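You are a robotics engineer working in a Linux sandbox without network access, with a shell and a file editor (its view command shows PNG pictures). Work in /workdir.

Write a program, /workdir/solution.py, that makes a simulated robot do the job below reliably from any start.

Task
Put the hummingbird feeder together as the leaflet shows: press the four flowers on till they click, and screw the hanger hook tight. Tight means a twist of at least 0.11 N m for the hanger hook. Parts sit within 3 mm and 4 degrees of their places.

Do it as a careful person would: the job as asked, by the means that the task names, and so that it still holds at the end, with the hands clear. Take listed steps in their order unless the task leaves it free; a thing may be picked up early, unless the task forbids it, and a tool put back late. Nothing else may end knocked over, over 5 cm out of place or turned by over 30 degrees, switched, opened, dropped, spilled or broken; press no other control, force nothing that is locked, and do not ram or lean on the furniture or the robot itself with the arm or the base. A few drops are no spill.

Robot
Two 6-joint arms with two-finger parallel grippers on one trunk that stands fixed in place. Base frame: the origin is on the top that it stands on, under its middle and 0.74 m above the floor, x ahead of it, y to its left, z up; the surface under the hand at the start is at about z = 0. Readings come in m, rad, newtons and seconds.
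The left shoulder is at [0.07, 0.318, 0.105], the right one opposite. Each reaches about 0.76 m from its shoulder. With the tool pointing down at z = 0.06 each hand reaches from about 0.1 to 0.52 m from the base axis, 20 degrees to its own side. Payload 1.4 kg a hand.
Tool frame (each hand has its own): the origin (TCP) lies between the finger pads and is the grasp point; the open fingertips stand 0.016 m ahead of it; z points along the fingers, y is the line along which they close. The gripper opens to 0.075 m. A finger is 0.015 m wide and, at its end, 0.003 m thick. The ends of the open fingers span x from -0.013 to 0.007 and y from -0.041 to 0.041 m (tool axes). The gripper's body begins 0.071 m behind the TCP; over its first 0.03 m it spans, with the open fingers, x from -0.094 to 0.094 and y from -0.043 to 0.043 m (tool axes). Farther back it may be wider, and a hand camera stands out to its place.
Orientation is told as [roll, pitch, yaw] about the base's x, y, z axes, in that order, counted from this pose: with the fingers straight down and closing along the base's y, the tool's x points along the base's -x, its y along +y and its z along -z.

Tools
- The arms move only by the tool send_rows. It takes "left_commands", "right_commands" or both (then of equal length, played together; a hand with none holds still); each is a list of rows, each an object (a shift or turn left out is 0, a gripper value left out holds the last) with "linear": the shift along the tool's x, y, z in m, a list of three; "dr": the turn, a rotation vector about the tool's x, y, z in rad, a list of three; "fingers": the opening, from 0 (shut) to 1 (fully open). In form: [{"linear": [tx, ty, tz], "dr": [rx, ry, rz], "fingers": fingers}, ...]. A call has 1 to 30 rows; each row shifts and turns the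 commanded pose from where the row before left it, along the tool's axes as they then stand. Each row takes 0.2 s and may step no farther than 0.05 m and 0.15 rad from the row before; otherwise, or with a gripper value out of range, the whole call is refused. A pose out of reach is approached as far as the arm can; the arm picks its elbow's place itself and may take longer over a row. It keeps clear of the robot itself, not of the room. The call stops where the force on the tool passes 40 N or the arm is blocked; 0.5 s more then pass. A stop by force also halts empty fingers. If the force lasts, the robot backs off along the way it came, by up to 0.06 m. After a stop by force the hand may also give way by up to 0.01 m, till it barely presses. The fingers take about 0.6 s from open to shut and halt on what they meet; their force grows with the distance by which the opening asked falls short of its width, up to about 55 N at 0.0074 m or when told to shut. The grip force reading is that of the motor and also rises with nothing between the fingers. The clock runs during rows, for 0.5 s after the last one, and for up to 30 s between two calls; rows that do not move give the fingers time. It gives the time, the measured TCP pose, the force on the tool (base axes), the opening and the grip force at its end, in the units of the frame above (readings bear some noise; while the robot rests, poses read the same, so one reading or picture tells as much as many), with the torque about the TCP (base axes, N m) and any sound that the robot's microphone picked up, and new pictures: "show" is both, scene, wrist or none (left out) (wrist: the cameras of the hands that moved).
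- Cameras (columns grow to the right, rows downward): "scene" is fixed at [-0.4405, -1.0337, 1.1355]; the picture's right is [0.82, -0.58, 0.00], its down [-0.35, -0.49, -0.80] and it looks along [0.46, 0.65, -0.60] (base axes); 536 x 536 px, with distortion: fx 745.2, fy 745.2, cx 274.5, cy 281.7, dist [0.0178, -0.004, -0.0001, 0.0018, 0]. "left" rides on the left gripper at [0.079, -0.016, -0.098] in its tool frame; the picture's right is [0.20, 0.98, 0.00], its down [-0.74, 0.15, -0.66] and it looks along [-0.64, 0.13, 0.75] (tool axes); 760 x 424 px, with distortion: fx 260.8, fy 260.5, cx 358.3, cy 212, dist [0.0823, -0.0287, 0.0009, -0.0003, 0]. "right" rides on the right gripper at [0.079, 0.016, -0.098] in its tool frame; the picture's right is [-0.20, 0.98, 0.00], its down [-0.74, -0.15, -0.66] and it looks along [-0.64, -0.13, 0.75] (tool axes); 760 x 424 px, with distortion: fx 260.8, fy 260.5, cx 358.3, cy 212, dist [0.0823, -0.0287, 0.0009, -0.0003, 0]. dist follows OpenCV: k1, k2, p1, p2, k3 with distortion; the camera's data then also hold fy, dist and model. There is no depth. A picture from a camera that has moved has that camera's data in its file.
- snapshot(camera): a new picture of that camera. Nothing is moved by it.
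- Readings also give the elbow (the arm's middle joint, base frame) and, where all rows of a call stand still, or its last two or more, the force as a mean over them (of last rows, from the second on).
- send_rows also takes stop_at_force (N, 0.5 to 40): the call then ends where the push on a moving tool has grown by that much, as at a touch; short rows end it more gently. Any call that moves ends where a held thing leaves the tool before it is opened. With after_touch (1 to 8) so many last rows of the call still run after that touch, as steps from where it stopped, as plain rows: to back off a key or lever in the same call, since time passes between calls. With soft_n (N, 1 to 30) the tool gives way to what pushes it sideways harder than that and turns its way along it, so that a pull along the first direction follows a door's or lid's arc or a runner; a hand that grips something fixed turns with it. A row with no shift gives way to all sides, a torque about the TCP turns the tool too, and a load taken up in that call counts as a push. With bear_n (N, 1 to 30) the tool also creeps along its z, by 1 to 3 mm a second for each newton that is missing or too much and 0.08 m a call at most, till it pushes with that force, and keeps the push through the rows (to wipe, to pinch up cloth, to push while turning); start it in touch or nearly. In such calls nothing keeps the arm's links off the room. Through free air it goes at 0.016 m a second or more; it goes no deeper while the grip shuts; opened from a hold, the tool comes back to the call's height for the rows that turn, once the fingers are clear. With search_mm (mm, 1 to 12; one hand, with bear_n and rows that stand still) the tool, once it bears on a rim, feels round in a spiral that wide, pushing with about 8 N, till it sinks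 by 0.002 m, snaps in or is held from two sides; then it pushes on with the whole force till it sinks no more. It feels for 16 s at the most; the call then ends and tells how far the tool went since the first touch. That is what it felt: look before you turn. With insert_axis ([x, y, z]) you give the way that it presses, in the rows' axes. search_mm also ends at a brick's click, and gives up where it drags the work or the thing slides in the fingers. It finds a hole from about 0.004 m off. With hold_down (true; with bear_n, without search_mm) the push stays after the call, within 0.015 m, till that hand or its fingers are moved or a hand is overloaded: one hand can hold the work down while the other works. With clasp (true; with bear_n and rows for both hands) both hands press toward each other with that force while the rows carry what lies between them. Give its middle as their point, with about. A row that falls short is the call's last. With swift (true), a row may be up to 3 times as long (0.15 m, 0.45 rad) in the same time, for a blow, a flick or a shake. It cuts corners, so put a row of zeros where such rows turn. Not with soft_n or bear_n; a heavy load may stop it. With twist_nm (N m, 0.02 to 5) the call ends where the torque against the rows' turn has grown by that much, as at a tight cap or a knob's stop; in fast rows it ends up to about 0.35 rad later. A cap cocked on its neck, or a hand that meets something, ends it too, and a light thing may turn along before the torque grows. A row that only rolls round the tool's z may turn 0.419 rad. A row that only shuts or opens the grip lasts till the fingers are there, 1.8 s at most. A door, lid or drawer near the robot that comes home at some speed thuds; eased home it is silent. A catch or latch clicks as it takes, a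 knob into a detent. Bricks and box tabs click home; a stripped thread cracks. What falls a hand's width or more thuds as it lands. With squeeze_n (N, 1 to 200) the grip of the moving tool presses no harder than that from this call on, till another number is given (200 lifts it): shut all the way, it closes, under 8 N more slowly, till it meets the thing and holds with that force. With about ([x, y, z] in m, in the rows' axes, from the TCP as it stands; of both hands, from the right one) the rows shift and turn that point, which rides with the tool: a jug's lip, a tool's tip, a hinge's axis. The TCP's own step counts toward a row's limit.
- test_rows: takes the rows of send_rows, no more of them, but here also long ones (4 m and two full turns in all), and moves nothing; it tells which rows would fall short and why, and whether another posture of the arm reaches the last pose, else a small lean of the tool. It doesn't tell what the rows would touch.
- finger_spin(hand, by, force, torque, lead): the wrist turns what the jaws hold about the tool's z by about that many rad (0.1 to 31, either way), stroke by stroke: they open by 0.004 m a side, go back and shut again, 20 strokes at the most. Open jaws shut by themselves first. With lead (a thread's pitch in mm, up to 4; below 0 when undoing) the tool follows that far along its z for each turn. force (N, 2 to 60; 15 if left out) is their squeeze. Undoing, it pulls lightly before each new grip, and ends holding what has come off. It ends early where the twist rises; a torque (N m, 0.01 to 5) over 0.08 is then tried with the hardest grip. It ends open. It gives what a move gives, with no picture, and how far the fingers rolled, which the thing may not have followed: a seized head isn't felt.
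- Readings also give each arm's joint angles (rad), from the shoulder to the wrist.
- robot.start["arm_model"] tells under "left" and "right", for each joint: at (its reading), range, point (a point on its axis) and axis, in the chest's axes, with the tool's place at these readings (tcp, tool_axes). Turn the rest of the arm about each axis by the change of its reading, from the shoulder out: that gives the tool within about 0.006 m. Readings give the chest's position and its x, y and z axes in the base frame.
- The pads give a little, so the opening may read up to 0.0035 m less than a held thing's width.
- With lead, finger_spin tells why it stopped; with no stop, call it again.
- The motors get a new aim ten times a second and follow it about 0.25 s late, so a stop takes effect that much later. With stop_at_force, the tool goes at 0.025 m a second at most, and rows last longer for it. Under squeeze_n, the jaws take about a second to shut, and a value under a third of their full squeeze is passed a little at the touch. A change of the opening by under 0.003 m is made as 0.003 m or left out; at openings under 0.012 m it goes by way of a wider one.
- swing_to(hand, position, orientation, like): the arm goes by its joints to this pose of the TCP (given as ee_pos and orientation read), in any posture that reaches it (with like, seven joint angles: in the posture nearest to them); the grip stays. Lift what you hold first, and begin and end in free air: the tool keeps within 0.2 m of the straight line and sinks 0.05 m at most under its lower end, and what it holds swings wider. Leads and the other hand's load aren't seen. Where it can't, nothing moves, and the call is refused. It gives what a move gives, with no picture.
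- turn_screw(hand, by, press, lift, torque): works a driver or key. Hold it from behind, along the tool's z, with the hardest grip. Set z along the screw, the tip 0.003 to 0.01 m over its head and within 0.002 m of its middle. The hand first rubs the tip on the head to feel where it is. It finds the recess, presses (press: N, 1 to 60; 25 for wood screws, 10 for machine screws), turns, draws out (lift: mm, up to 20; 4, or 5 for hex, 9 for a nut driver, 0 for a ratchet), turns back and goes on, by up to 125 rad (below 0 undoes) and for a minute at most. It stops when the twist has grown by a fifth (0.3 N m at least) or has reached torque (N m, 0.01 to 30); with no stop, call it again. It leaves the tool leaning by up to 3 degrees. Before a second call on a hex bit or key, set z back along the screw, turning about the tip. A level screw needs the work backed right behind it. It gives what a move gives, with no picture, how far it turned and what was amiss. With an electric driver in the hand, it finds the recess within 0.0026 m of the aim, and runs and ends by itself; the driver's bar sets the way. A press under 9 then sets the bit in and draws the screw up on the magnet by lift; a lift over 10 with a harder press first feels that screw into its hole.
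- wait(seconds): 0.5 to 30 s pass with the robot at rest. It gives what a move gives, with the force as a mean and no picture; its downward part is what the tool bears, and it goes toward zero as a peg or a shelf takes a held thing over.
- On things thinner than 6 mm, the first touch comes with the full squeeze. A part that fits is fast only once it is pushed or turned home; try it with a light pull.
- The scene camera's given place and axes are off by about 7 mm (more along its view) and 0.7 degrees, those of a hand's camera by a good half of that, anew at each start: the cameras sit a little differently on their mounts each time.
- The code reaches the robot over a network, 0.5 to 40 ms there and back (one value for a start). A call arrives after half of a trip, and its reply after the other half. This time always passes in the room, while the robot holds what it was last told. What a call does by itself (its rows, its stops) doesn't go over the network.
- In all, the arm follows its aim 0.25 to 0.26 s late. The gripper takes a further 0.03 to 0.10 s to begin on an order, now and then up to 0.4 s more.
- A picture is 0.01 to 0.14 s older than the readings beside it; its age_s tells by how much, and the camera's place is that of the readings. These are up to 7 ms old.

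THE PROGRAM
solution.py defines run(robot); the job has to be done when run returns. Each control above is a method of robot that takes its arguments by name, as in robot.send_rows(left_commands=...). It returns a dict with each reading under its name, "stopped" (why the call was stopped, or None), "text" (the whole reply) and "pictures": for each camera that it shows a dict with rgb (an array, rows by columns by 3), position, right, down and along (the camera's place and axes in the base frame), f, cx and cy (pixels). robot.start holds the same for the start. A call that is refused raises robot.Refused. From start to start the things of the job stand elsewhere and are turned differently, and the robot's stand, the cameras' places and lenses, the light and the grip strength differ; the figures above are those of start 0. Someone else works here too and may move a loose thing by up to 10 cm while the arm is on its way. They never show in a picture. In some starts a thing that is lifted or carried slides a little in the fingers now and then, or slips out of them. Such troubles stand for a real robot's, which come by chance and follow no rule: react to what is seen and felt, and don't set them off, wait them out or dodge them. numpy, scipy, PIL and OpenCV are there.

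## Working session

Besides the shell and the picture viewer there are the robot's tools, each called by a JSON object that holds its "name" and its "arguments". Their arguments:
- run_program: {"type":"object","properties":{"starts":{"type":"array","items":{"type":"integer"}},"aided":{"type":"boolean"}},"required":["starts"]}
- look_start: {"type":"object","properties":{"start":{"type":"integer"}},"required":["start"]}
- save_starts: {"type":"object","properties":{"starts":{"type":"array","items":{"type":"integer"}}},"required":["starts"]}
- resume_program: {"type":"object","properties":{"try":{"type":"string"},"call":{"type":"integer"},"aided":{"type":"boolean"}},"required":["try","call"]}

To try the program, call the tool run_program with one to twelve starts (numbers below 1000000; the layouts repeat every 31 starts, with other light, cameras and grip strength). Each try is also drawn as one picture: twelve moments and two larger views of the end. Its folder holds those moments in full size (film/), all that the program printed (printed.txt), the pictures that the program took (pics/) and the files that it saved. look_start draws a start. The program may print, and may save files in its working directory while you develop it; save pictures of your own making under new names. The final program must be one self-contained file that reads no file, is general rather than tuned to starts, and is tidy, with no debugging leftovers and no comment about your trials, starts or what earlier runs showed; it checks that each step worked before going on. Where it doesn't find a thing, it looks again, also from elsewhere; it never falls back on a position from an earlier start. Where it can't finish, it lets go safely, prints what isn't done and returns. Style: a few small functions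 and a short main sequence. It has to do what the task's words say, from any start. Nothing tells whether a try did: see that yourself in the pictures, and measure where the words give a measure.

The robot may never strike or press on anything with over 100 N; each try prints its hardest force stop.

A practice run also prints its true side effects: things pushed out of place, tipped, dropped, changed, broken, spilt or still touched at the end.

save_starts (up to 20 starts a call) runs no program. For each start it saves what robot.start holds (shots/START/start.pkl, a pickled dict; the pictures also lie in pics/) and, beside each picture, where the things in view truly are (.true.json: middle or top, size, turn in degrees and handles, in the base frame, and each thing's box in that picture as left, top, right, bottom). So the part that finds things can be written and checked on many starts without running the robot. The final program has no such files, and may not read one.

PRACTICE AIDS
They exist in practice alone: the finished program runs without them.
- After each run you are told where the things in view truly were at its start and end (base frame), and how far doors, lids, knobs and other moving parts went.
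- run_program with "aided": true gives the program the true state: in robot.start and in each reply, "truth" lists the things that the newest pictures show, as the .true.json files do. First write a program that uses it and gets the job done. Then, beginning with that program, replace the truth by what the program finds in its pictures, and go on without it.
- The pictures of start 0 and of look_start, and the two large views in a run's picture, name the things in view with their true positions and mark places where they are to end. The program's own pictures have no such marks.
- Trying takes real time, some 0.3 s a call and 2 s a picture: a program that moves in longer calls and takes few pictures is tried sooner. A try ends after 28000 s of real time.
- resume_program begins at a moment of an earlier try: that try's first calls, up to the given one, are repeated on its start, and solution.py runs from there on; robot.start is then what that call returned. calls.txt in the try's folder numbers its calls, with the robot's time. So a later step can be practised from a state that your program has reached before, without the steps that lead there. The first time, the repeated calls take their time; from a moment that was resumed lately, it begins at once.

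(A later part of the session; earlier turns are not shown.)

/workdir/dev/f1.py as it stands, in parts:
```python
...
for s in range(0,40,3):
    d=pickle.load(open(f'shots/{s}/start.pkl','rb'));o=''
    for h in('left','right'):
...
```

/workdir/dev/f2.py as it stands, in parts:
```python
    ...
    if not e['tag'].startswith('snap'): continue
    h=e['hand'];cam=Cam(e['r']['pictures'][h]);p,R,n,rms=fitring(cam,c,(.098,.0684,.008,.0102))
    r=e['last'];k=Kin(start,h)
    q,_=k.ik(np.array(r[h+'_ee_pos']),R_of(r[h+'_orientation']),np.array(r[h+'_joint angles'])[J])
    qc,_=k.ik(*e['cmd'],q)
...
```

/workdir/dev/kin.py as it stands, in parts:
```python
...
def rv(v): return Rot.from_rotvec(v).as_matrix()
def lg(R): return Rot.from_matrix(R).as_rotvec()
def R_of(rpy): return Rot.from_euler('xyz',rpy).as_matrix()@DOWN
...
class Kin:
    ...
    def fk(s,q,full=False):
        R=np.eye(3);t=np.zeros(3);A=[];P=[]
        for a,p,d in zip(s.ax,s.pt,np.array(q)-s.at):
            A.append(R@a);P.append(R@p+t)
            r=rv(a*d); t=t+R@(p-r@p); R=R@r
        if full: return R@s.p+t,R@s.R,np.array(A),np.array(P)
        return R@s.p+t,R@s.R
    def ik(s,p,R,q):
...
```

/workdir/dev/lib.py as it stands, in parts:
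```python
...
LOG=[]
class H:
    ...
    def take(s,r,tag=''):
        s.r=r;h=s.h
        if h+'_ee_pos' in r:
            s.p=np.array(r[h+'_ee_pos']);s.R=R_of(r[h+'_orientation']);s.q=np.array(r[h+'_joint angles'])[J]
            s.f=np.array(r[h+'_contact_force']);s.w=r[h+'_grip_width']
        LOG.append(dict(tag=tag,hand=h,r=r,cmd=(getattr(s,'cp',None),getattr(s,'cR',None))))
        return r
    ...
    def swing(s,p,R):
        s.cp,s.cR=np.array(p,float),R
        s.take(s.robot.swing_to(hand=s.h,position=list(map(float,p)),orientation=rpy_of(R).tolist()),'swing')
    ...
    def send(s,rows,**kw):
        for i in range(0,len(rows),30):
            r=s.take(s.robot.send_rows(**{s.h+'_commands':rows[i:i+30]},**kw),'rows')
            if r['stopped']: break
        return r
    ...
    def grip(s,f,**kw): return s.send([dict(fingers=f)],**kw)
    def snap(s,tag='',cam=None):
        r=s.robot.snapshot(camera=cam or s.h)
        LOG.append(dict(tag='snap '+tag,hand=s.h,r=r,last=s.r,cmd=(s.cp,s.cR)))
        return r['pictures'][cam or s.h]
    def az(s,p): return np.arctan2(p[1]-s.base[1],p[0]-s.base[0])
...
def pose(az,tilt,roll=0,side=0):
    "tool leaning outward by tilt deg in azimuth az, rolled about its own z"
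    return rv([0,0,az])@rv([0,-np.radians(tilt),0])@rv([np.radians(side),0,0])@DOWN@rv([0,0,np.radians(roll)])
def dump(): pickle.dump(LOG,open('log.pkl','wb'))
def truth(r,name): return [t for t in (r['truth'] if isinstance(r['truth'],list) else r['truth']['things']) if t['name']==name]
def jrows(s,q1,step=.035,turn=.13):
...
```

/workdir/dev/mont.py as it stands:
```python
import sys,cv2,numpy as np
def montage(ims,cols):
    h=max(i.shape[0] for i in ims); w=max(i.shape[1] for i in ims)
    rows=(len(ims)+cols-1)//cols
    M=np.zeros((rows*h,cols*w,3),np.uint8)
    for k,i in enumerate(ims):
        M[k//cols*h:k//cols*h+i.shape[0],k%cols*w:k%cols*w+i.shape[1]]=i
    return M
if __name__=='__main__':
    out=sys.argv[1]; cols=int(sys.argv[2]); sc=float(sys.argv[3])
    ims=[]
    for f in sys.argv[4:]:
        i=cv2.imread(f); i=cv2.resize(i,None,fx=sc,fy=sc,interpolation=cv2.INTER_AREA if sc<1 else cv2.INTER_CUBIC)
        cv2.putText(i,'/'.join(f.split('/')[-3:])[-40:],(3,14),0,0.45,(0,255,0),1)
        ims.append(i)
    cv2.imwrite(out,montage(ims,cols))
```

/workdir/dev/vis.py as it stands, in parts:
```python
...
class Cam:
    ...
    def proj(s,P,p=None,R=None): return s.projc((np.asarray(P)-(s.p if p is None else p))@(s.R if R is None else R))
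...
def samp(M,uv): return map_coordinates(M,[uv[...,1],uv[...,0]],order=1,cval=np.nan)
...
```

View /workdir/dev/a.png

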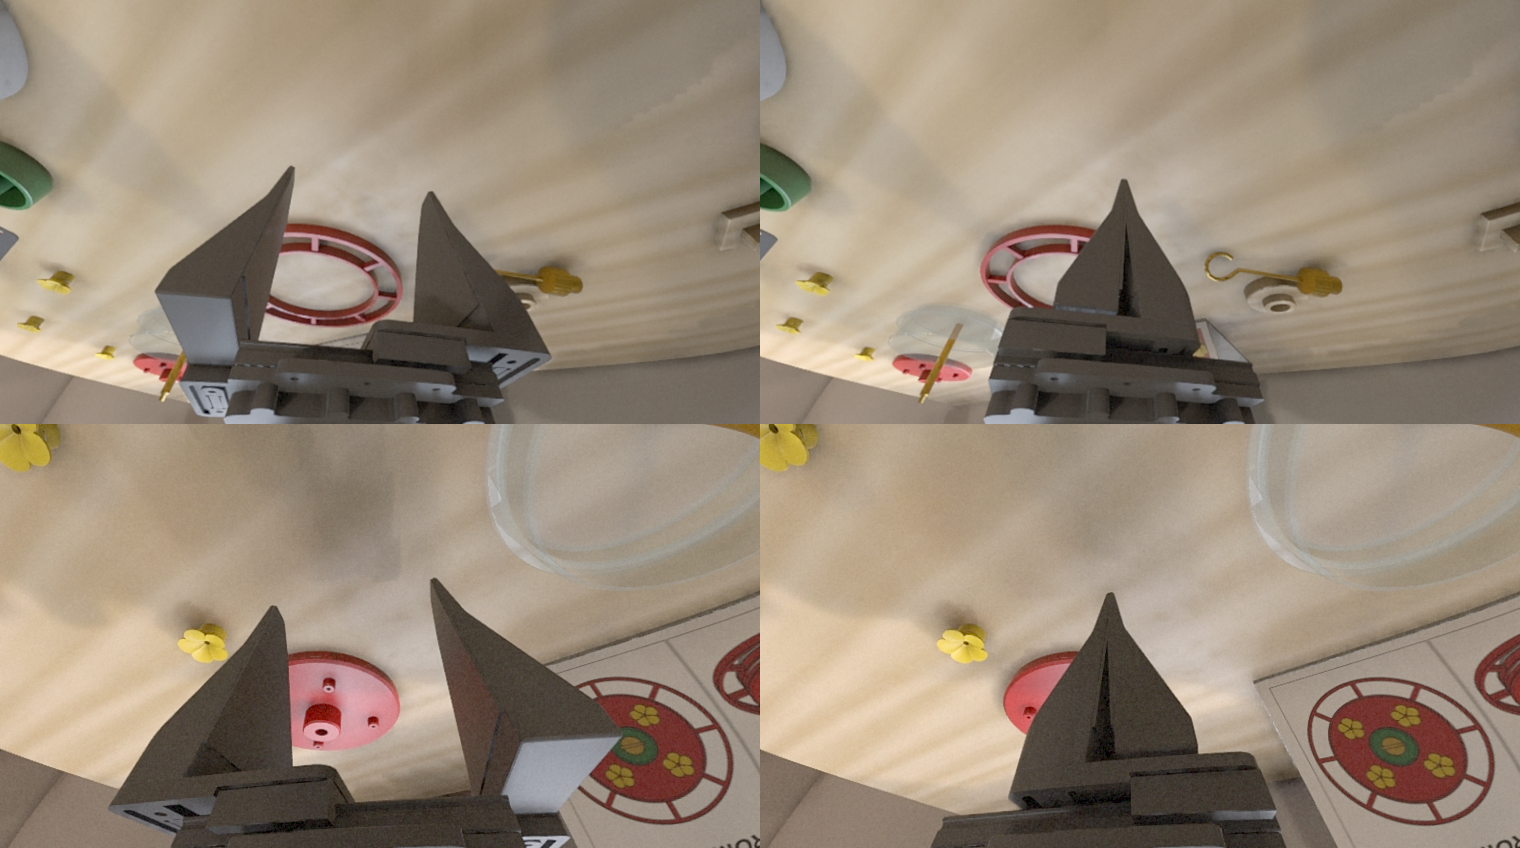

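View /workdir/dev/b.png

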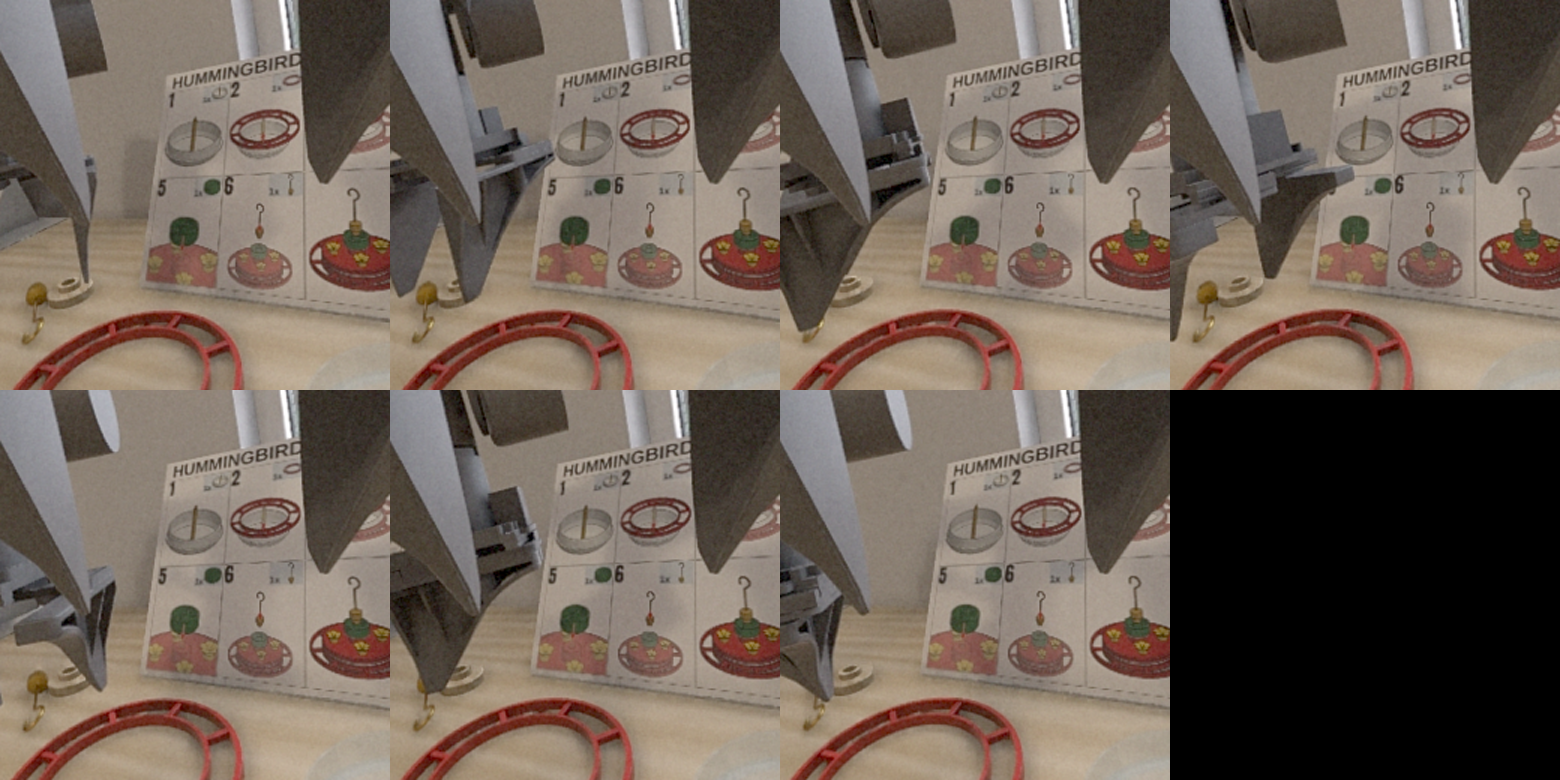

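```bash
cd /workdir; python3 - <<'E'
import pickle
L=pickle.load(open('runs/004_start1/log.pkl','rb'))
last=None
for i,e in enumerate(L):
    t=e['r'].get('truth')
    s=None if t is None else [x['centre'] for x in t if x['name'] in('feeder cover','hanger hook')]
    if s!=last: print(i,e['tag'],e['r'].get('t'),s)
    last=s
E
cat > dev/fing.py <<'E'
from vis import *
from mont import montage
MP={'left':np.array([.0787,-.0162,-.0974]),'right':np.array([.0787,.0162,-.0974])}
def nominal():
    out={}
    for h in MP:
        Rs=[]
        for s in range(40):
            d=pickle.load(open(f'shots/{s}/start.pkl','rb'));Rs.append(R_of(d[h+'_orientation']).T@Cam(d['pictures'][h]).R)
        out[h]=Rot.from_matrix(Rs).mean().as_matrix()
    return out
MR=nominal()
for h in MR: print(h,MR[h].T,lg(MR[h]))
ZO=np.array([.016,.009,.002,-.006,-.02,-.04]);ZI=np.array([.016,.005,-.015,-.04])
g0=np.r_[[.007,.008,.009,.010,.011,.012],[.003,.004,.006,.009,.016,.027],[-.008,-.015,-.028,-.045],[0,0,0,0]]
def model(g,w):
    P=[];T=[];N=[]
    O=np.c_[g[:6],g[6:12]+w/2,ZO];I=np.c_[g[12:16],g[16:20]+w/2,ZI]
    tip=np.array([O[0]*[1,0,1]+[0,w/2,0],O[0]])
    for sg in(1,-1):
        for line,out,cnt in((O,[0,1,0],[3,3,3,5,7]),(I,[0,-1,0],[3,6,7]),(tip,[0,0,1],[1])):
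            if w<.04 and line is I: continue
            for a,b,n in zip(line,line[1:],cnt):
                for t in (np.arange(n)+.5)/n:
                    for _ in range(4 if line is tip else 1):
                        p=a+(b-a)*t;m=np.array([1,sg,1]);P.append(p*m);T.append((p+(b-a)*.05)*m);N.append((p+np.array(out)*1e-3)*m)
    return np.array(P),np.array(T),np.array(N)
def search(cam,M,P,T,N,w,p,R):
    uv=cam.proj(P,p,R);t=cam.proj(T,p,R)-uv;n=np.c_[t[:,1],-t[:,0]];n/=np.linalg.norm(n,axis=1)[:,None]+1e-9
    n*=np.sign(((cam.proj(N,p,R)-uv)*n).sum(1))[:,None]
    s=np.arange(-w-1.5,w+1.51,.5);S=samp(M,uv[:,None]+s[:,None]*n[:,None])
    g=np.nan_to_num(S[:,4:]-S[:,:-4]);k=g[:,1:-1].argmax(1)+1;i=np.arange(len(k))
    a,b,c=g[i,k-1],g[i,k],g[i,k+1];d=s[2:-2][k]+.5*np.clip(.5*(a-c)/(a-2*b+c-1e-9),-1,1)
    return uv+d[:,None]*n,n,b>12
def coarse(cam,h,g,w):
    M=np.log(cv2.GaussianBlur(cam.rgb[...,0].astype(np.float32),(0,0),1.5)+10)
    P,T,N=model(g,w);d=np.mgrid[-8:8.1:1.,-8:8.1:1.,-16:16.1:2.].reshape(3,-1).T*1e-3@MR[h].T
    uv=cam.proj(P,MP[h],MR[h]);t=cam.proj(T,MP[h],MR[h])-uv;n=np.c_[t[:,1],-t[:,0]];n/=np.linalg.norm(n,axis=1)[:,None];n*=np.sign(((cam.proj(N,MP[h],MR[h])-uv)*n).sum(1))[:,None]
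    U=cam.proj(P[None]-d[:,None],MP[h],MR[h]);sc=np.clip(np.nan_to_num(samp(M,U+3*n)-samp(M,U-3*n)),-.2,.6).mean(1)
    return d[sc.argmax()],sc.max()
if __name__=='__main__':
    obs=[];ids={}
    for s in range(40):
        d=pickle.load(open(f'shots/{s}/start.pkl','rb'))
        for h in MP:
            if s!=29: obs.append((s,h,Cam(d['pictures'][h]),.075))
    for e in pickle.load(open('runs/006_start29/log.pkl','rb')):
        if e['tag']=='snap fingers': obs+=[(29,e['hand'],Cam(e['r']['pictures'][e['hand']]),e['last'][e['hand']+'_grip_width'])]*3
    g=g0.copy()
    try: g=np.load('dev/fing.npy')
    except: pass
    m={};sc={}
    for s,h,cam,w in obs:
        if (s,h) not in m: d,sc[s,h]=coarse(cam,h,g,w);m[s,h]=np.r_[d,0,0,0]
    print(np.round(sorted(sc.values()),2))
    obs=[o for o in obs if sc[o[:2]]>np.median(list(sc.values()))-.05 or o[0]==29]
    keys=sorted({o[:2] for o in obs});Ms=[cv2.GaussianBlur(o[2].rgb[...,0].astype(np.float32),(0,0),.7) for o in obs]
    from scipy.sparse import lil_matrix
    for w_ in(8,5,3,2,2):
        E=[search(o[2],M,*model(g,o[3]),w_,MP[o[1]]+m[o[:2]][:3],MR[o[1]]@rv(m[o[:2]][3:])) for o,M in zip(obs,Ms)]
        def res(x):
            G={w:model(x[:20],w)[0] for w in {o[3] for o in obs}};mm=x[20:].reshape(-1,6);out=[]
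            for o,(e,n,ok) in zip(obs,E):
                k=mm[keys.index(o[:2])];r=((o[2].proj(G[o[3]],MP[o[1]]+k[:3],MR[o[1]]@rv(k[3:]))-e)*n).sum(1)*ok/.3
                out.append(np.sign(r)*np.sqrt(np.log1p((r/(w_/1.5))**2))*w_/1.5)
            return np.r_[np.concatenate(out),(mm/[.005,.005,.005,.007,.007,.007]).ravel(),(x[:20]-g0)/.02]
        x=np.r_[g,np.ravel([m[k] for k in keys])];nr=len(res(x));S=lil_matrix((nr,len(x)));S[:,:20]=1;i=0
        for o,ee in zip(obs,E):
            j=20+6*keys.index(o[:2]);S[i:i+len(ee[0]),j:j+6]=1;i+=len(ee[0])
        for j in range(6*len(keys)):S[i+j,20+j]=1
        o=least_squares(res,x,jac_sparsity=S,x_scale=.003,max_nfev=15);g=o.x[:20]
        for k,v in zip(keys,o.x[20:].reshape(-1,6)):m[k]=v
        print(w_,np.median(np.abs(o.fun[:i]))*.3,np.round(g*1e3,1))
    np.save('dev/fing.npy',g)
    mm=np.array([np.r_[MR[k[1]].T@m[k][:3],m[k][3:]] for k in keys])*1e3;print(len(keys),'mean',mm.mean(0),'sd',mm.std(0));print(m[29,'left']*1e3,m[29,'right']*1e3)
    ims=[]
    for o in obs[:2]+obs[-4::3]:
        im=cv2.resize(o[2].rgb[...,::-1],None,fx=2,fy=2,interpolation=cv2.INTER_CUBIC)
        for q in o[2].proj(model(g,o[3])[0],MP[o[1]]+m[o[:2]][:3],MR[o[1]]@rv(m[o[:2]][3:])): cv2.circle(im,tuple(np.round(q*2+.5).astype(int)),1,(0,255,0))
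        ims.append(im[280:650,350:1100])
    cv2.imwrite('dev/a.png',montage(ims,2))
E
time python3 dev/fing.py;  python3 dev/fing.py | tail -4
```

```text
0  0.0 [[0.465, -0.269, 0.015], [0.222, 0.371, 0.011]]
35 rows 33.6 [[0.465, -0.269, 0.015], [0.214, 0.374, 0.012]]
69 rows 63.8 [[0.468, -0.319, 0.015], [0.214, 0.374, 0.012]]
70 snap  None [[0.469, -0.322, 0.015], [0.214, 0.374, 0.012]]
71 rows 64.5 [[0.471, -0.366, 0.015], [0.214, 0.374, 0.012]]
left [[ 0.2032  0.9791  0.0001]
 [-0.7385  0.1533 -0.6566]
 [-0.643   0.1333  0.7542]] [-0.5995 -0.488   1.3035]
right [[-0.2028  0.9792  0.    ]
 [-0.7386 -0.1529 -0.6566]
 [-0.643  -0.1332  0.7542]] [-0.5149 -0.6325  1.6897]
[0.23 0.25 0.26 0.26 0.26 0.27 0.27 0.27 0.28 0.28 0.3  0.3  0.3  0.31 0.31 0.31 0.31 0.32 0.32 0.32 0.32 0.32 0.32 0.33 0.33 0.33 0.33 0.33 0.33 0.34 0.34 0.34 0.34 0.34 0.34 0.34 0.34 0.34 0.35
 0.35 0.35 0.35 0.35 0.35 0.35 0.35 0.35 0.35 0.35 0.35 0.35 0.36 0.36 0.36 0.36 0.36 0.36 0.36 0.37 0.37 0.37 0.37 0.37 0.37 0.37 0.37 0.37 0.38 0.38 0.38 0.38 0.38 0.38 0.38 0.39 0.39 0.39 0.39
 0.4  0.41]
8 0.1682870547323592 [  7.6   7.5   7.9   6.9   5.4   6.4   2.    3.4   4.    6.   16.1  30.9  -6.4 -15.1 -32.  -54.5  -0.2  -0.4   0.4   1.8]
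5 0.14661362705507008 [  9.    7.9   7.8   7.6   5.8   0.9   1.5   3.6   4.8   6.4  13.5  41.1  -4.4 -14.5 -33.2 -56.8  -0.7  -0.7   0.6   2.3]
3 0.09710268384312487 [  9.9   7.5   7.9   7.5   6.4 -12.6   1.1   4.1   5.2   6.9  13.6  61.6  -4.9 -15.2 -34.4 -58.2  -0.8  -0.7   0.8   2.6]
2 0.07637691601999182 [  9.6   6.9   7.1   7.1   6.5 -26.2   1.5   4.6   5.7   7.1  13.4  78.9  -7.  -17.  -35.4 -58.3  -0.3  -0.2   1.1   2.7]
2 0.07925506129672753 [  9.3   6.8   7.    7.    6.9 -34.    1.7   4.6   5.7   7.1  12.8  87.2  -7.6 -17.1 -35.1 -57.4  -0.1  -0.1   1.1   2.5]
70 mean [-0.6766 -3.1942  3.2145 -0.1709  3.0293  0.0798] sd [2.7655 2.4687 4.7136 3.7379 7.9818 5.1203]
[ 5.9788 -4.5371 -1.8079 -4.3489 10.901  -6.1538] [-7.3076  1.6769 10.1461 -6.347  -1.2532 -6.9826]
2 0.07075612820907447 [   8.8    6.9    7.3    6.8    7.5 -125.5    1.8    4.4    5.5    7.1   11.9  201.8   -6.3  -16.2  -34.5  -57.1   -0.1   -0.1    1.1    2.7]
2 0.07013441740204186 [   8.8    6.9    7.2    6.7    7.4 -134.2    1.9    4.4    5.5    7.1   11.9  211.9   -6.1  -16.1  -34.5  -57.2   -0.1   -0.1    1.1    2.7]
70 mean [-0.5153 -2.447   2.3256 -0.8269  2.7468  0.1252] sd [2.7393 2.5202 4.7752 3.4018 5.7889 4.5493]
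[ 6.2861 -4.4042 -2.9743 -4.972   9.7274 -4.7195] [-6.8491  1.4391  9.1146 -8.9188  1.177  -7.8678]
real	0m24.280s
user	0m23.201s
sys	0m1.130s
```

View /workdir/dev/a.png

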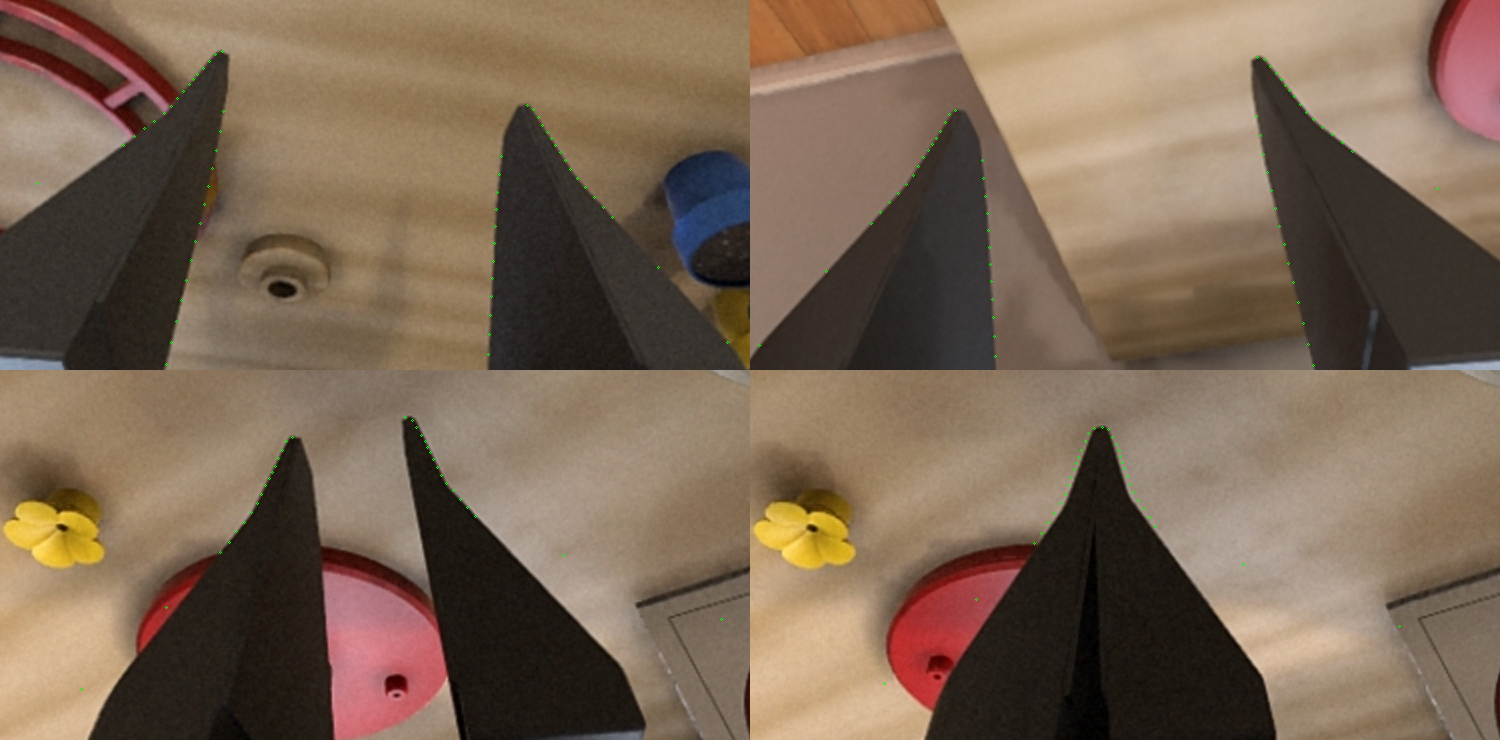

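```bash
cd /workdir; python3 - <<'E'
import re
s=open('dev/fing.py').read()
s=s.replace("ZO=np.array([.016,.009,.002,-.006,-.02,-.04]);ZI=np.array([.016,.005,-.015,-.04])","ZO=np.array([.016,.012,.002,-.011,-.025,-.04]);ZI=np.array([.016,.005,-.015,-.04])")
s=s.replace("g0=np.r_[[.007,.008,.009,.010,.011,.012],[.003,.004,.006,.009,.016,.027],[-.008,-.015,-.028,-.045],[0,0,0,0]]","g0=np.r_[[.007,.007,.007,.007,.007,.007],[.0025,.0035,.0055,.008,.0175,.027],[-.007,-.016,-.0345,-.057],[0,0,.001,.0027]]")
s=s.replace("(x[:20]-g0)/.02]","(x[:20]-g0)/.001]")
open('dev/fing.py','w').write(s)
E
rm dev/fing.npy; python3 dev/fing.py | tail -3;  python3 dev/fing.py | tail -3; python3 dev/fing.py | tail -3
```

```text
2 0.0630555302898272 [  6.4   6.2   6.3   6.5   6.6   6.7   2.5   3.5   5.2   7.4  13.1  19.3  -5.5 -15.4 -33.5 -56.2   0.1   0.    1.1   2.7]
66 mean [-0.4478 -0.1111  0.4556  0.4362  1.8718  0.3875] sd [2.5411 2.3841 4.7433 3.8897 3.8113 4.5137]
[ 5.303  -3.8568 -6.5011  1.0736  6.1618 -4.4353] [-7.4966  0.9462  6.1395 -7.4292  5.3869 -7.7081]
2 0.062302494480375475 [  6.4   6.3   6.3   6.5   6.6   6.6   2.5   3.5   5.2   7.4  13.1  19.3  -5.4 -15.4 -33.4 -56.1   0.1   0.    1.1   2.7]
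69 mean [-0.4758 -0.1131  0.5518  0.4234  1.8776  0.3762] sd [2.4926 2.3453 4.7032 3.7937 3.7519 4.4454]
[ 5.2625 -3.8787 -6.5399  1.534   6.3886 -4.5228] [-7.5026  0.9749  6.1327 -7.3463  5.1446 -7.655 ]
2 0.06208885347100149 [  6.4   6.3   6.3   6.5   6.6   6.6   2.5   3.5   5.2   7.4  13.   19.3  -5.4 -15.4 -33.4 -56.1   0.1   0.    1.1   2.7]
69 mean [-0.4748 -0.1135  0.5525  0.4234  1.872   0.381 ] sd [2.4934 2.3455 4.7035 3.7987 3.7389 4.4398]
[ 5.264  -3.8776 -6.5375  1.5185  6.3803 -4.5198] [-7.5032  0.9733  6.1331 -7.3371  5.1551 -7.6604]
```

View /workdir/dev/a.png

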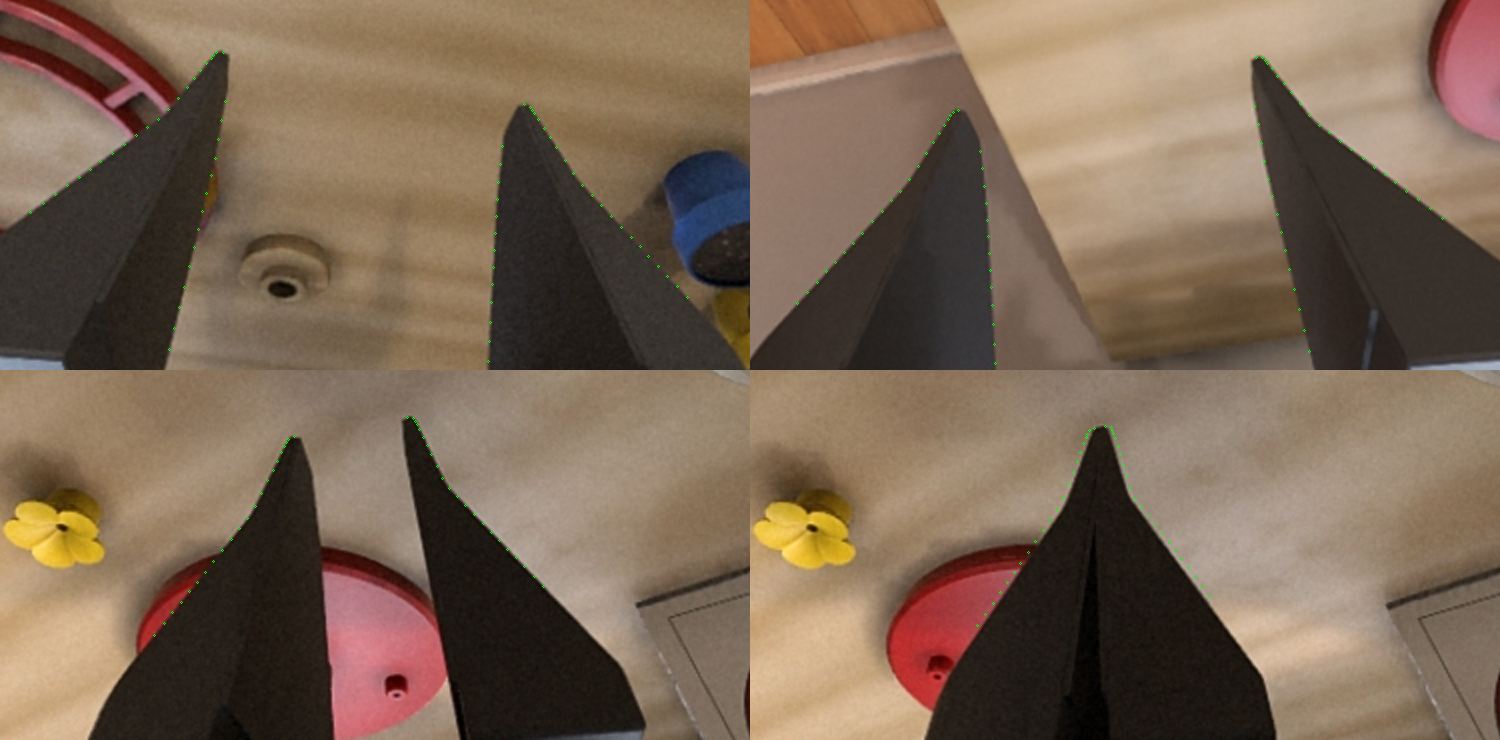

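```bash
cd /workdir; cat > dev/f3.py <<'E'
from vis import *
from fing import MP,MR
import sys
D,start,c=pickle.load(open(sys.argv[1]+'/ringfit.pkl','rb'))
MM={'left':np.array([5.264,-3.8776,-6.5375,1.5185,6.3803,-4.5198])*1e-3,'right':np.array([-7.5032,0.9733,6.1331,-7.3371,5.1551,-7.6604])*1e-3}
def grav(k,q):
    p,R,A,P=k.fk(q,True)
    ms=[(1.47,(P[1]+P[2])/2,2),(0.98,(P[2]+P[3])/2,3),(.47,(P[3]+P[4])/2,4),(.4,(P[4]+P[5])/2,5),(.7,P[5]+R[:,2]*.05,6)]
    t=np.zeros(6)
    for m,x,n in ms:
        for j in range(n): t[j]+=A[j]@np.cross(x-P[j],[0,0,-9.81*m])
    return t
for h in D:
    k=Kin(start,h);S=[d for d in D[h] if d['n']>110]
    mp=MP[h]+MM[h][:3];mR=MR[h]@rv(MM[h][3:])
    for d in S: d['g']=grav(k,d['q']);d['s']=np.clip((d['qc']-d['q'])/.008,-1,1)
    print(h,'g mean',np.mean([d['g'] for d in S],0),'sd',np.std([d['g'] for d in S],0))
    def res(x,use):
        x=x*use;o=[]
        for d in S:
            p,R=k.fk(d['q']+x[:6]+x[12:18]*d['g']+x[18:24]*d['s']+x[24:30]*np.tanh(d['g']/.05))
            p=p+R@(mp+x[6:9])+x[30:33];R=rv(x[33:36])@R@mR@rv(x[9:12])
            o.append(np.r_[(R@d['cc']+p-c)*1e3,(R@d['nz'])[:2]*300])
        return np.r_[np.ravel(o),x[:6]/.05,x[6:9]/.001,x[9:12]/.002,x[12:18]/.01,x[18:30]/.01,x[30:33]/.005,x[33:]/.02]
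    for name,idx in(('off',range(6)),('+comp',range(18)),('+dir',range(24)),('+base',[*range(24),*range(30,36)]),('all',range(36))):
        use=np.zeros(36);use[list(idx)]=1
        o=least_squares(res,np.zeros(36),args=(use,));r=res(o.x,use)[:5*len(S)].reshape(-1,5)
        print(name,'rms',np.sqrt((r**2).mean(0)));print('   ',*[np.round(z*1e3,1) for z in(o.x*use).reshape(6,6) if z.any()])
E
python3 dev/f3.py runs/005_start29 | tail -22
```

```text
left g mean [ 0.      6.2119  5.7039  0.6328 -0.0097 -0.    ] sd [0.     2.2014 0.3766 0.3793 0.1448 0.    ]
off rms [2.8874 2.2678 3.2873 2.1091 2.3057]
    [ 14.3 -34.4  31.9 -54.9 -33.7 -23.2]
+comp rms [1.3452 0.9869 1.5156 1.3038 2.1008]
    [ 15.7 -49.3  82.5 -70.2 -33.5 -25.2] [-0.6  0.5 -2.1 -4.2 -1.6 -1.6] [ 0.   2.3 -7.7 17.9 42.8  0. ]
+dir rms [1.2843 0.9688 1.3694 1.2225 1.7974]
    [ 15.4 -46.8  80.6 -68.1 -33.6 -25.4] [-0.4  0.4 -2.4 -3.4 -1.7 -1.7] [-0.   2.  -7.2 11.3 33.8  0. ] [-1.6 -0.8 -3.9 -5.9 -2.5 -0.1]
+base rms [0.9724 0.6217 0.9964 1.1416 1.7481]
    [ 12.9 -19.8  19.7 -71.6 -32.2 -29.1] [-0.5  0.3 -0.3 -2.8 -1.9 -1.7] [ 0.   1.1  0.4  5.3 21.2  0. ] [-4.6 -0.7 -3.1 -4.8 -2.  -0.1] [-4.8  5.2  3.2  0.6  3.6  1.6]
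all rms [0.7071 0.6471 0.9939 0.9924 1.6897]
    [ 13.3 -19.2  20.4 -70.9 -31.  -26.6] [-0.6  0.4  0.1 -3.6 -2.  -1.9] [0.  1.2 0.5 4.6 2.  0. ] [-4.2 -0.6 -3.  -4.5 -1.4  1.5] [-0.  -0.8  0.8  3.7  6.5  0. ] [-4.3  4.6  3.9 -3.  -0.1  0.7]
right g mean [ 0.      6.3614  5.5502  0.5063 -0.0348 -0.    ] sd [0.     1.91   0.2407 0.2712 0.1922 0.    ]
off rms [1.7434 2.0583 1.3618 1.8777 2.2223]
    [-17.5  12.3   9.1  16.1  19.9  69.7]
+comp rms [1.432  1.8459 1.1932 1.7546 1.8694]
    [-19.4  11.4 -46.3  19.5  18.5  68.4] [-0.5  0.8  1.6 -0.5 -0.6 -1. ] [ 0.  -0.1  9.3  5.2 -3.2 -0. ]
+dir rms [1.12   1.3344 0.9304 1.3935 1.7161]
    [-17.5   8.2 -31.9  17.6  19.   70.4] [-0.4  0.7  0.8  0.2 -0.6 -0.8] [ 0.   0.6  6.8  3.6 -5.  -0. ] [-6.9 -1.6  0.4 -1.1 -2.9 -5.1]
+base rms [0.8344 0.7483 1.1517 1.31   1.5318]
    [-15.4  -3.8 -17.   26.1  11.2  75.6] [-0.7  0.2 -0.  -0.8 -0.7 -0.7] [ 0.   0.9  5.6  4.2  5.8 -0. ] [-4.5 -1.7 -0.4 -1.7 -2.8 -5.1] [  2.8   2.8  -2.    0.1 -11.1  -0.6]
all rms [0.8529 0.7249 1.1239 1.2892 1.5195]
    [-15.2  -3.4 -17.3  27.2  11.9  75.4] [-0.6  0.3 -0.1 -0.5 -0.8 -0.8] [-0.   0.9  5.7  4.2 12.9 -0. ] [-4.4 -1.8 -0.5 -1.7 -2.5 -4.8] [-0.  -0.1 -0.7 -3.3 -2.3 -0. ] [ 2.6  2.6 -2.  -1.5 -9.5 -1.4]
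```

```bash
cd /workdir; cat > dev/f4.py <<'E'
from vis import *
L=pickle.load(open('runs/005_start29/log.pkl','rb'));start=L[0]['r']
for h in('left','right'):
    k=Kin(start,h);X=[];Y=[];Q=[]
    for e in L:
        if e['tag']!='rows' or e['hand']!=h: continue
        r=e['r'];q,_=k.ik(np.array(r[h+'_ee_pos']),R_of(r[h+'_orientation']),np.array(r[h+'_joint angles'])[J]);qc,_=k.ik(*e['cmd'],q)
        p,R,A,P=k.fk(q,True);tau=np.cross(A,p-P)@r[h+'_contact_force']+A@r[h+'_moment']
        if np.abs(q-qc).max()<.05: X.append(q-qc);Y.append(tau);Q.append(q-np.array(r[h+'_joint angles'])[J])
    X=np.array(X);Y=np.array(Y);print(h,len(X),'q from pose - q read',np.mean(Q,0),np.std(Q,0))
    for j in range(6):
        a=np.polyfit(X[:,j],Y[:,j],1);print(j,a,np.std(Y[:,j]-np.polyval(a,X[:,j])),np.percentile(X[:44,j],[5,25,75,95]))
E
python3 dev/f4.py
```

```text
left 96 q from pose - q read [ 0.0001 -0.     -0.0002 -0.0001 -0.0003  0.0001] [0.0007 0.0009 0.001  0.0009 0.0009 0.0009]
0 [39.0278 -0.0611] 0.22866128539952 [-0.013  -0.0044  0.0056  0.0111]
1 [-11.2563   0.1044] 0.6102646870494048 [-0.0234 -0.0162  0.0086  0.0233]
2 [97.5109 -0.1119] 0.5786864260882694 [-0.0175 -0.0131  0.0171  0.0321]
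3 [-18.4267  -0.3738] 0.8319654456002125 [-0.0293 -0.0185 -0.0055  0.0229]
4 [ 1.0746 -0.0113] 0.16344618699233884 [-0.0217 -0.0051  0.0037  0.022 ]
5 [3.4   0.029] 0.11013330781712881 [-0.0217 -0.01    0.0099  0.0189]
right 96 q from pose - q read [ 0.0002 -0.     -0.      0.0003 -0.0001  0.0001] [0.0008 0.0009 0.001  0.001  0.001  0.0009]
0 [35.064   0.0659] 0.28622047471396306 [-0.0093 -0.0043  0.0037  0.0068]
1 [-14.8517   0.352 ] 0.43864078467861184 [-0.0245 -0.0193  0.0095  0.0263]
2 [99.8712 -0.0928] 0.5852039163372099 [-0.0212 -0.0138  0.0194  0.0246]
3 [-27.4823   0.0383] 0.802158838589205 [-0.0265 -0.0239  0.0167  0.0286]
4 [2.9388 0.0204] 0.12438112369675756 [-0.0241 -0.0126 -0.0025  0.0203]
5 [5.5926 0.0027] 0.10634188516618205 [-0.0202 -0.0155 -0.0087  0.015 ]
```

```bash
cd /workdir; cat > dev/f4.py <<'E'
from vis import *
L=pickle.load(open('runs/005_start29/log.pkl','rb'));start=L[0]['r']
for h in('left','right'):
    k=Kin(start,h);D=[]
    for e in L:
        if e['tag']!='rows' or e['hand']!=h: continue
        r=e['r'];q,_=k.ik(np.array(r[h+'_ee_pos']),R_of(r[h+'_orientation']),np.array(r[h+'_joint angles'])[J]);qc,_=k.ik(*e['cmd'],q)
        p,R,A,P=k.fk(q,True)
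        if np.abs(q-qc).max()<.05: D.append((q-qc,np.cross(A,p-P),A,np.r_[r[h+'_contact_force'],r[h+'_moment']]))
    for w in (1,.3,.1,.05,.02):
      for lam in (1e-6,1e-3,1e-2):
        X=[];Y=[]
        for dq,Jv,Jw,F in D:
            Jt=np.c_[Jv,Jw*w];G=np.linalg.solve(Jt.T@Jt+lam*np.eye(6),Jt.T)*np.r_[1,1,1,w,w,w][:,None]
            X.append(G*dq);Y.append(F)
        X=np.array(X);Y=np.array(Y);W=np.r_[1,1,1,20,20,20]
        K=np.linalg.lstsq((X*W[:,None]).reshape(-1,6),(Y*W).ravel(),rcond=None)[0]
        r=(X@K-Y).std(0)
        if r[:3].max()<1.3: print(h,w,lam,np.round(K,1),r)
E
python3 dev/f4.py
```

```text
(no output)
```

```bash
cd /workdir; cat > dev/ctl.py <<'E'
import time
from lib import *
MP={'left':np.array([.0787,-.0162,-.0974]),'right':np.array([.0787,.0162,-.0974])}
MR={'left':rv([-0.5995,-0.488,1.3035]),'right':rv([-0.5149,-0.6325,1.6897])}
CAL29={'left':np.array([12.9,-19.8,19.7,-71.6,-32.2,-29.1, 4.76,-3.6,-6.8,-1.3,4.5,-6.2, 0,1.1,.4,5.3,21,0, -4.6,-.7,-3.1,-4.8,-2,-.1, -4.8,5.2,3.2,.6,3.6,1.6])*1e-3,
 'right':np.array([-15.4,-3.8,-17,26.1,11.2,75.6, -8.2,1.2,6.1,-8.1,4.5,-8.4, 0,.9,5.6,4.2,5.8,0, -4.5,-1.7,-.4,-1.7,-2.8,-5.1, 2.8,2.8,-2,.1,-11.1,-.6])*1e-3}
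PLAY=np.array([.006,.021,.017,.024,.019,.015])
def grav(k,q):
    p,R,A,P=k.fk(q,True)
    ms=[(1.47,(P[1]+P[2])/2,2),(0.98,(P[2]+P[3])/2,3),(.47,(P[3]+P[4])/2,4),(.4,(P[4]+P[5])/2,5),(.7,P[5]+R[:,2]*.05,6)]
    t=np.zeros(6)
    for m,x,n in ms:
        for j in range(n): t[j]+=A[j]@np.cross(x-P[j],[0,0,-9.81*m])
    return t
class A2(H):
    def __init__(s,robot,hand,cal):
        super().__init__(robot,hand);s.x=cal;s.qc=s.qm();s.dir=np.zeros(6);s.t0=time.time()
    def sync(s):
        p,R=s.p,s.R;s.swing(p,R);s.qc,_=s.k.ik(p,R,s.q)
    def qm(s): return s.k.ik(s.p,s.R,s.q)[0]
    def model(s,q,d):
        x=s.x;p,R=s.k.fk(q+x[:6]+x[12:18]*grav(s.k,q)+x[18:24]*d)
        return p+x[24:27],rv(x[27:30])@R
    def true(s):
        q=s.qm();return s.model(q,np.clip((s.qc-q)/.008,-1,1))
    def cam(s):
        p,R=s.true();return p+R@(MP[s.h]+s.x[6:9]),R@MR[s.h]@rv(s.x[9:12])
    def inv(s,p,R,q0,d):
        x=s.x;qt,e=s.k.ik(p-x[24:27],rv(-x[27:30])@R,q0+x[:6]);q=qt-x[:6]
        return q-x[12:18]*grav(s.k,q)-x[18:24]*d
    def jsend(s,Q,extra=1,fingers=None,**kw):
        rows=[]
        for q in Q:
            qq=np.clip(q,s.k.rng[:,0]+.002,s.k.rng[:,1]-.002)
            if np.abs(qq-q).max()>.03: print('LIMIT',q)
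            r,P=jrows(s,qq,.049,.149);rows+=r;s.cp,s.cR=P[-1];s.qc=qq
        if fingers is not None: rows[0]['fingers']=fingers
        r=s.send(rows+[{}]*extra,**kw)
        if 'out of reach' in r['text']: print([l for l in r['text'].split('\n') if 'out of' in l])
        if r['stopped'] or 'out of reach' in r['text']: s.qc=s.qm();s.cp,s.cR=s.p,s.R
        return r
    def move(s,p,R=None,step=.03,**kw):
        p0,R0=s.true();p=np.array(p,float);R=s.goalR if R is None else R;s.goal,s.goalR=p,R
        w=lg(R0.T@R);n=int(max(1,np.ceil(np.linalg.norm(p-p0)/step),np.ceil(np.linalg.norm(w)/.12)))
        q=s.qm();Q=[];lead=np.clip(s.qc-q,-PLAY,PLAY)
        for i in range(1,n+1):
            q1=s.inv(p0+(p-p0)*i/n,R0@rv(w*i/n),q,np.clip(lead/.008,-1,1))
            lead=np.clip(lead+(q1-q)*12,-PLAY,PLAY);q=s.inv(p0+(p-p0)*i/n,R0@rv(w*i/n),q1,np.clip(lead/.008,-1,1));Q.append(q+lead)
        return s.jsend(Q,**kw)
    def fine(s,tol=.0006,n=5):
        for i in range(n):
            p,R=s.true();e=np.linalg.norm(p-s.goal);a=np.linalg.norm(lg(R@s.goalR.T))
            if e<tol and a<.01: break
            q=s.qm();lead=s.qc-q;dq=s.inv(s.goal,s.goalR,q,np.clip(lead/.008,-1,1))-q
            c=np.where(dq*lead>0,s.qc+dq,np.where(np.abs(dq)>.002,q+dq+np.sign(dq)*PLAY*.85,s.qc))
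            s.jsend([c])
        return i
    def at(s,tag=''):
        p,R=s.true();print(f'[{len([e for e in LOG if e["tag"]])} {time.time()-s.t0:.0f}s]',tag,'true',p,'err',np.round((p-s.goal)*1e3,1),np.round(np.degrees(lg(R@s.goalR.T)),1),'f',s.f,'m',s.r[s.h+'_moment'],'w',s.w,'g',s.r[s.h+'_grasp_force'],s.r['stopped'] or '',*[l for l in s.r['text'].split('\n') if not l.startswith(('left_','right_','chest','t:','left joints','right joints'))])
    def pic(s,tag=''):
        r=s.snap(tag);LOG[-1]['cam']=s.cam();LOG[-1]['tcp']=s.true();return r
    def tr(s,*names):
        for n in names:
            for t in truth(s.r,n): print('    ',n,t['centre'],'yaw',t['yaw'],'tilt',t['tilt'],t['foot_top_z'])
    def where(s,n,i=0): return np.array(truth(s.r,n)[i]['centre'])
E
cat > solution.py <<'E'
import sys; sys.path.insert(0,'/workdir/dev')
from ctl import *
def run(robot):
    A=A2(robot,'right',CAL29['right']);L=A2(robot,'left',CAL29['left']);A.sync();L.sync()
    try: main(robot,A,L)
    finally: dump()
def main(robot,A,L):
    dish=A.where('nectar dish');az=A.az(dish);u=np.array([np.cos(az),np.sin(az),0]);d0=dish*[1,1,0]
    A.move(d0+[0,0,.15],pose(az,5));A.fine();A.at('over dish');A.pic('dish')
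    A.move(d0+[0,0,.115]+.03*u,pose(az,20));A.at();A.pic('dish')
    A.move(d0+[0,0,.125],pose(az,15,60));A.at();A.pic('dish')
    A.move(d0+[0,0,.14],pose(az,5));
    ring=A.where('perch ring');az=A.az(ring)
    A.move([*ring[:2],.13],pose(az,10));A.move([*ring[:2],.07],pose(az,0));A.pic('ring');ring=A.where('perch ring');yaw=np.radians(truth(A.r,'perch ring')[0]['yaw'])
    # gap between spokes nearest to the wanted side
    want=az-np.pi/2-.3;b=yaw+np.pi/8+np.round((want-yaw-np.pi/8)/(np.pi/4))*np.pi/4
    g=ring*[1,1,0]+.095*np.array([np.cos(b),np.sin(b),0]);R=pose(b+np.pi/2,8)
    A.move(g+[0,0,.04],R,fingers=.28);A.fine();A.at('pre');A.pic('pre')
    A.move(g+[0,0,.018],step=.008);A.fine();A.at('grasp');A.pic('at')
    A.grip(0);A.at('shut');A.tr('perch ring')
    A.move(g+[0,0,.13],step=.015);A.at('lift');A.pic('held');A.tr('perch ring')
    off=A.where('perch ring')-A.true()[0];print('off',off)
    dish=A.where('nectar dish');turn=rv([0,0,A.az(dish)-az-.1]);off=turn@off;R=turn@R
    A.move([*(dish-off)[:2],.135],R);A.fine();A.at('over');A.pic('over');A.tr('perch ring','nectar dish')
    for z in (.08,.06,.05,.042,.034,.026,.02):
        e=A.where('nectar dish')-A.where('perch ring') if z>.045 else np.zeros(3)
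        A.move([*(A.goal+e)[:2],z],step=.01)
        if z>.045:A.fine()
        A.at(z);A.tr('perch ring','nectar dish')
        if z in(.06,.034): A.pic('down')
    A.grip(.28);A.move(A.goal+[0,0,.1],step=.015);A.tr('perch ring','nectar dish')
    A.move(d0+[0,0,.14],pose(A.az(dish),5));A.pic('ring on')
    c=A.where('feeder cover');az=A.az(c)
    A.move([*c[:2],.12],pose(az,10),fingers=.7);A.move([*c[:2],.07],pose(az,0));A.pic('cover');c=A.where('feeder cover')
    A.move([*c[:2],.05],pose(az,10));A.fine();A.pic('cover')
    A.move([*c[:2],.031],step=.008);A.fine();A.at('grasp');A.grip(0);A.at('shut');A.tr('feeder cover')
    A.move([*c[:2],.14],step=.015);A.at();A.pic('cover held');A.tr('feeder cover')
    dish=A.where('nectar dish');A.move([*dish[:2],.14],pose(A.az(dish),10));A.fine();A.pic('cover over');A.tr('feeder cover','nectar dish')
    for z in (.133,.125,.115,.105,.09,.075,.065,.058,.052):
        e=A.where('nectar dish')-A.where('feeder cover') if z>.13 else np.zeros(3)
        A.move([*(A.goal+e)[:2],z],step=.01)
        if z>.13:A.fine()
        A.at(z);A.tr('feeder cover','nectar dish')
    A.pic('cover on');A.grip(.7);A.move(A.goal+[0,0,.08],step=.015);A.tr('feeder cover','nectar dish','perch ring');A.pic('done')
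E
```

```text
(no output)
```

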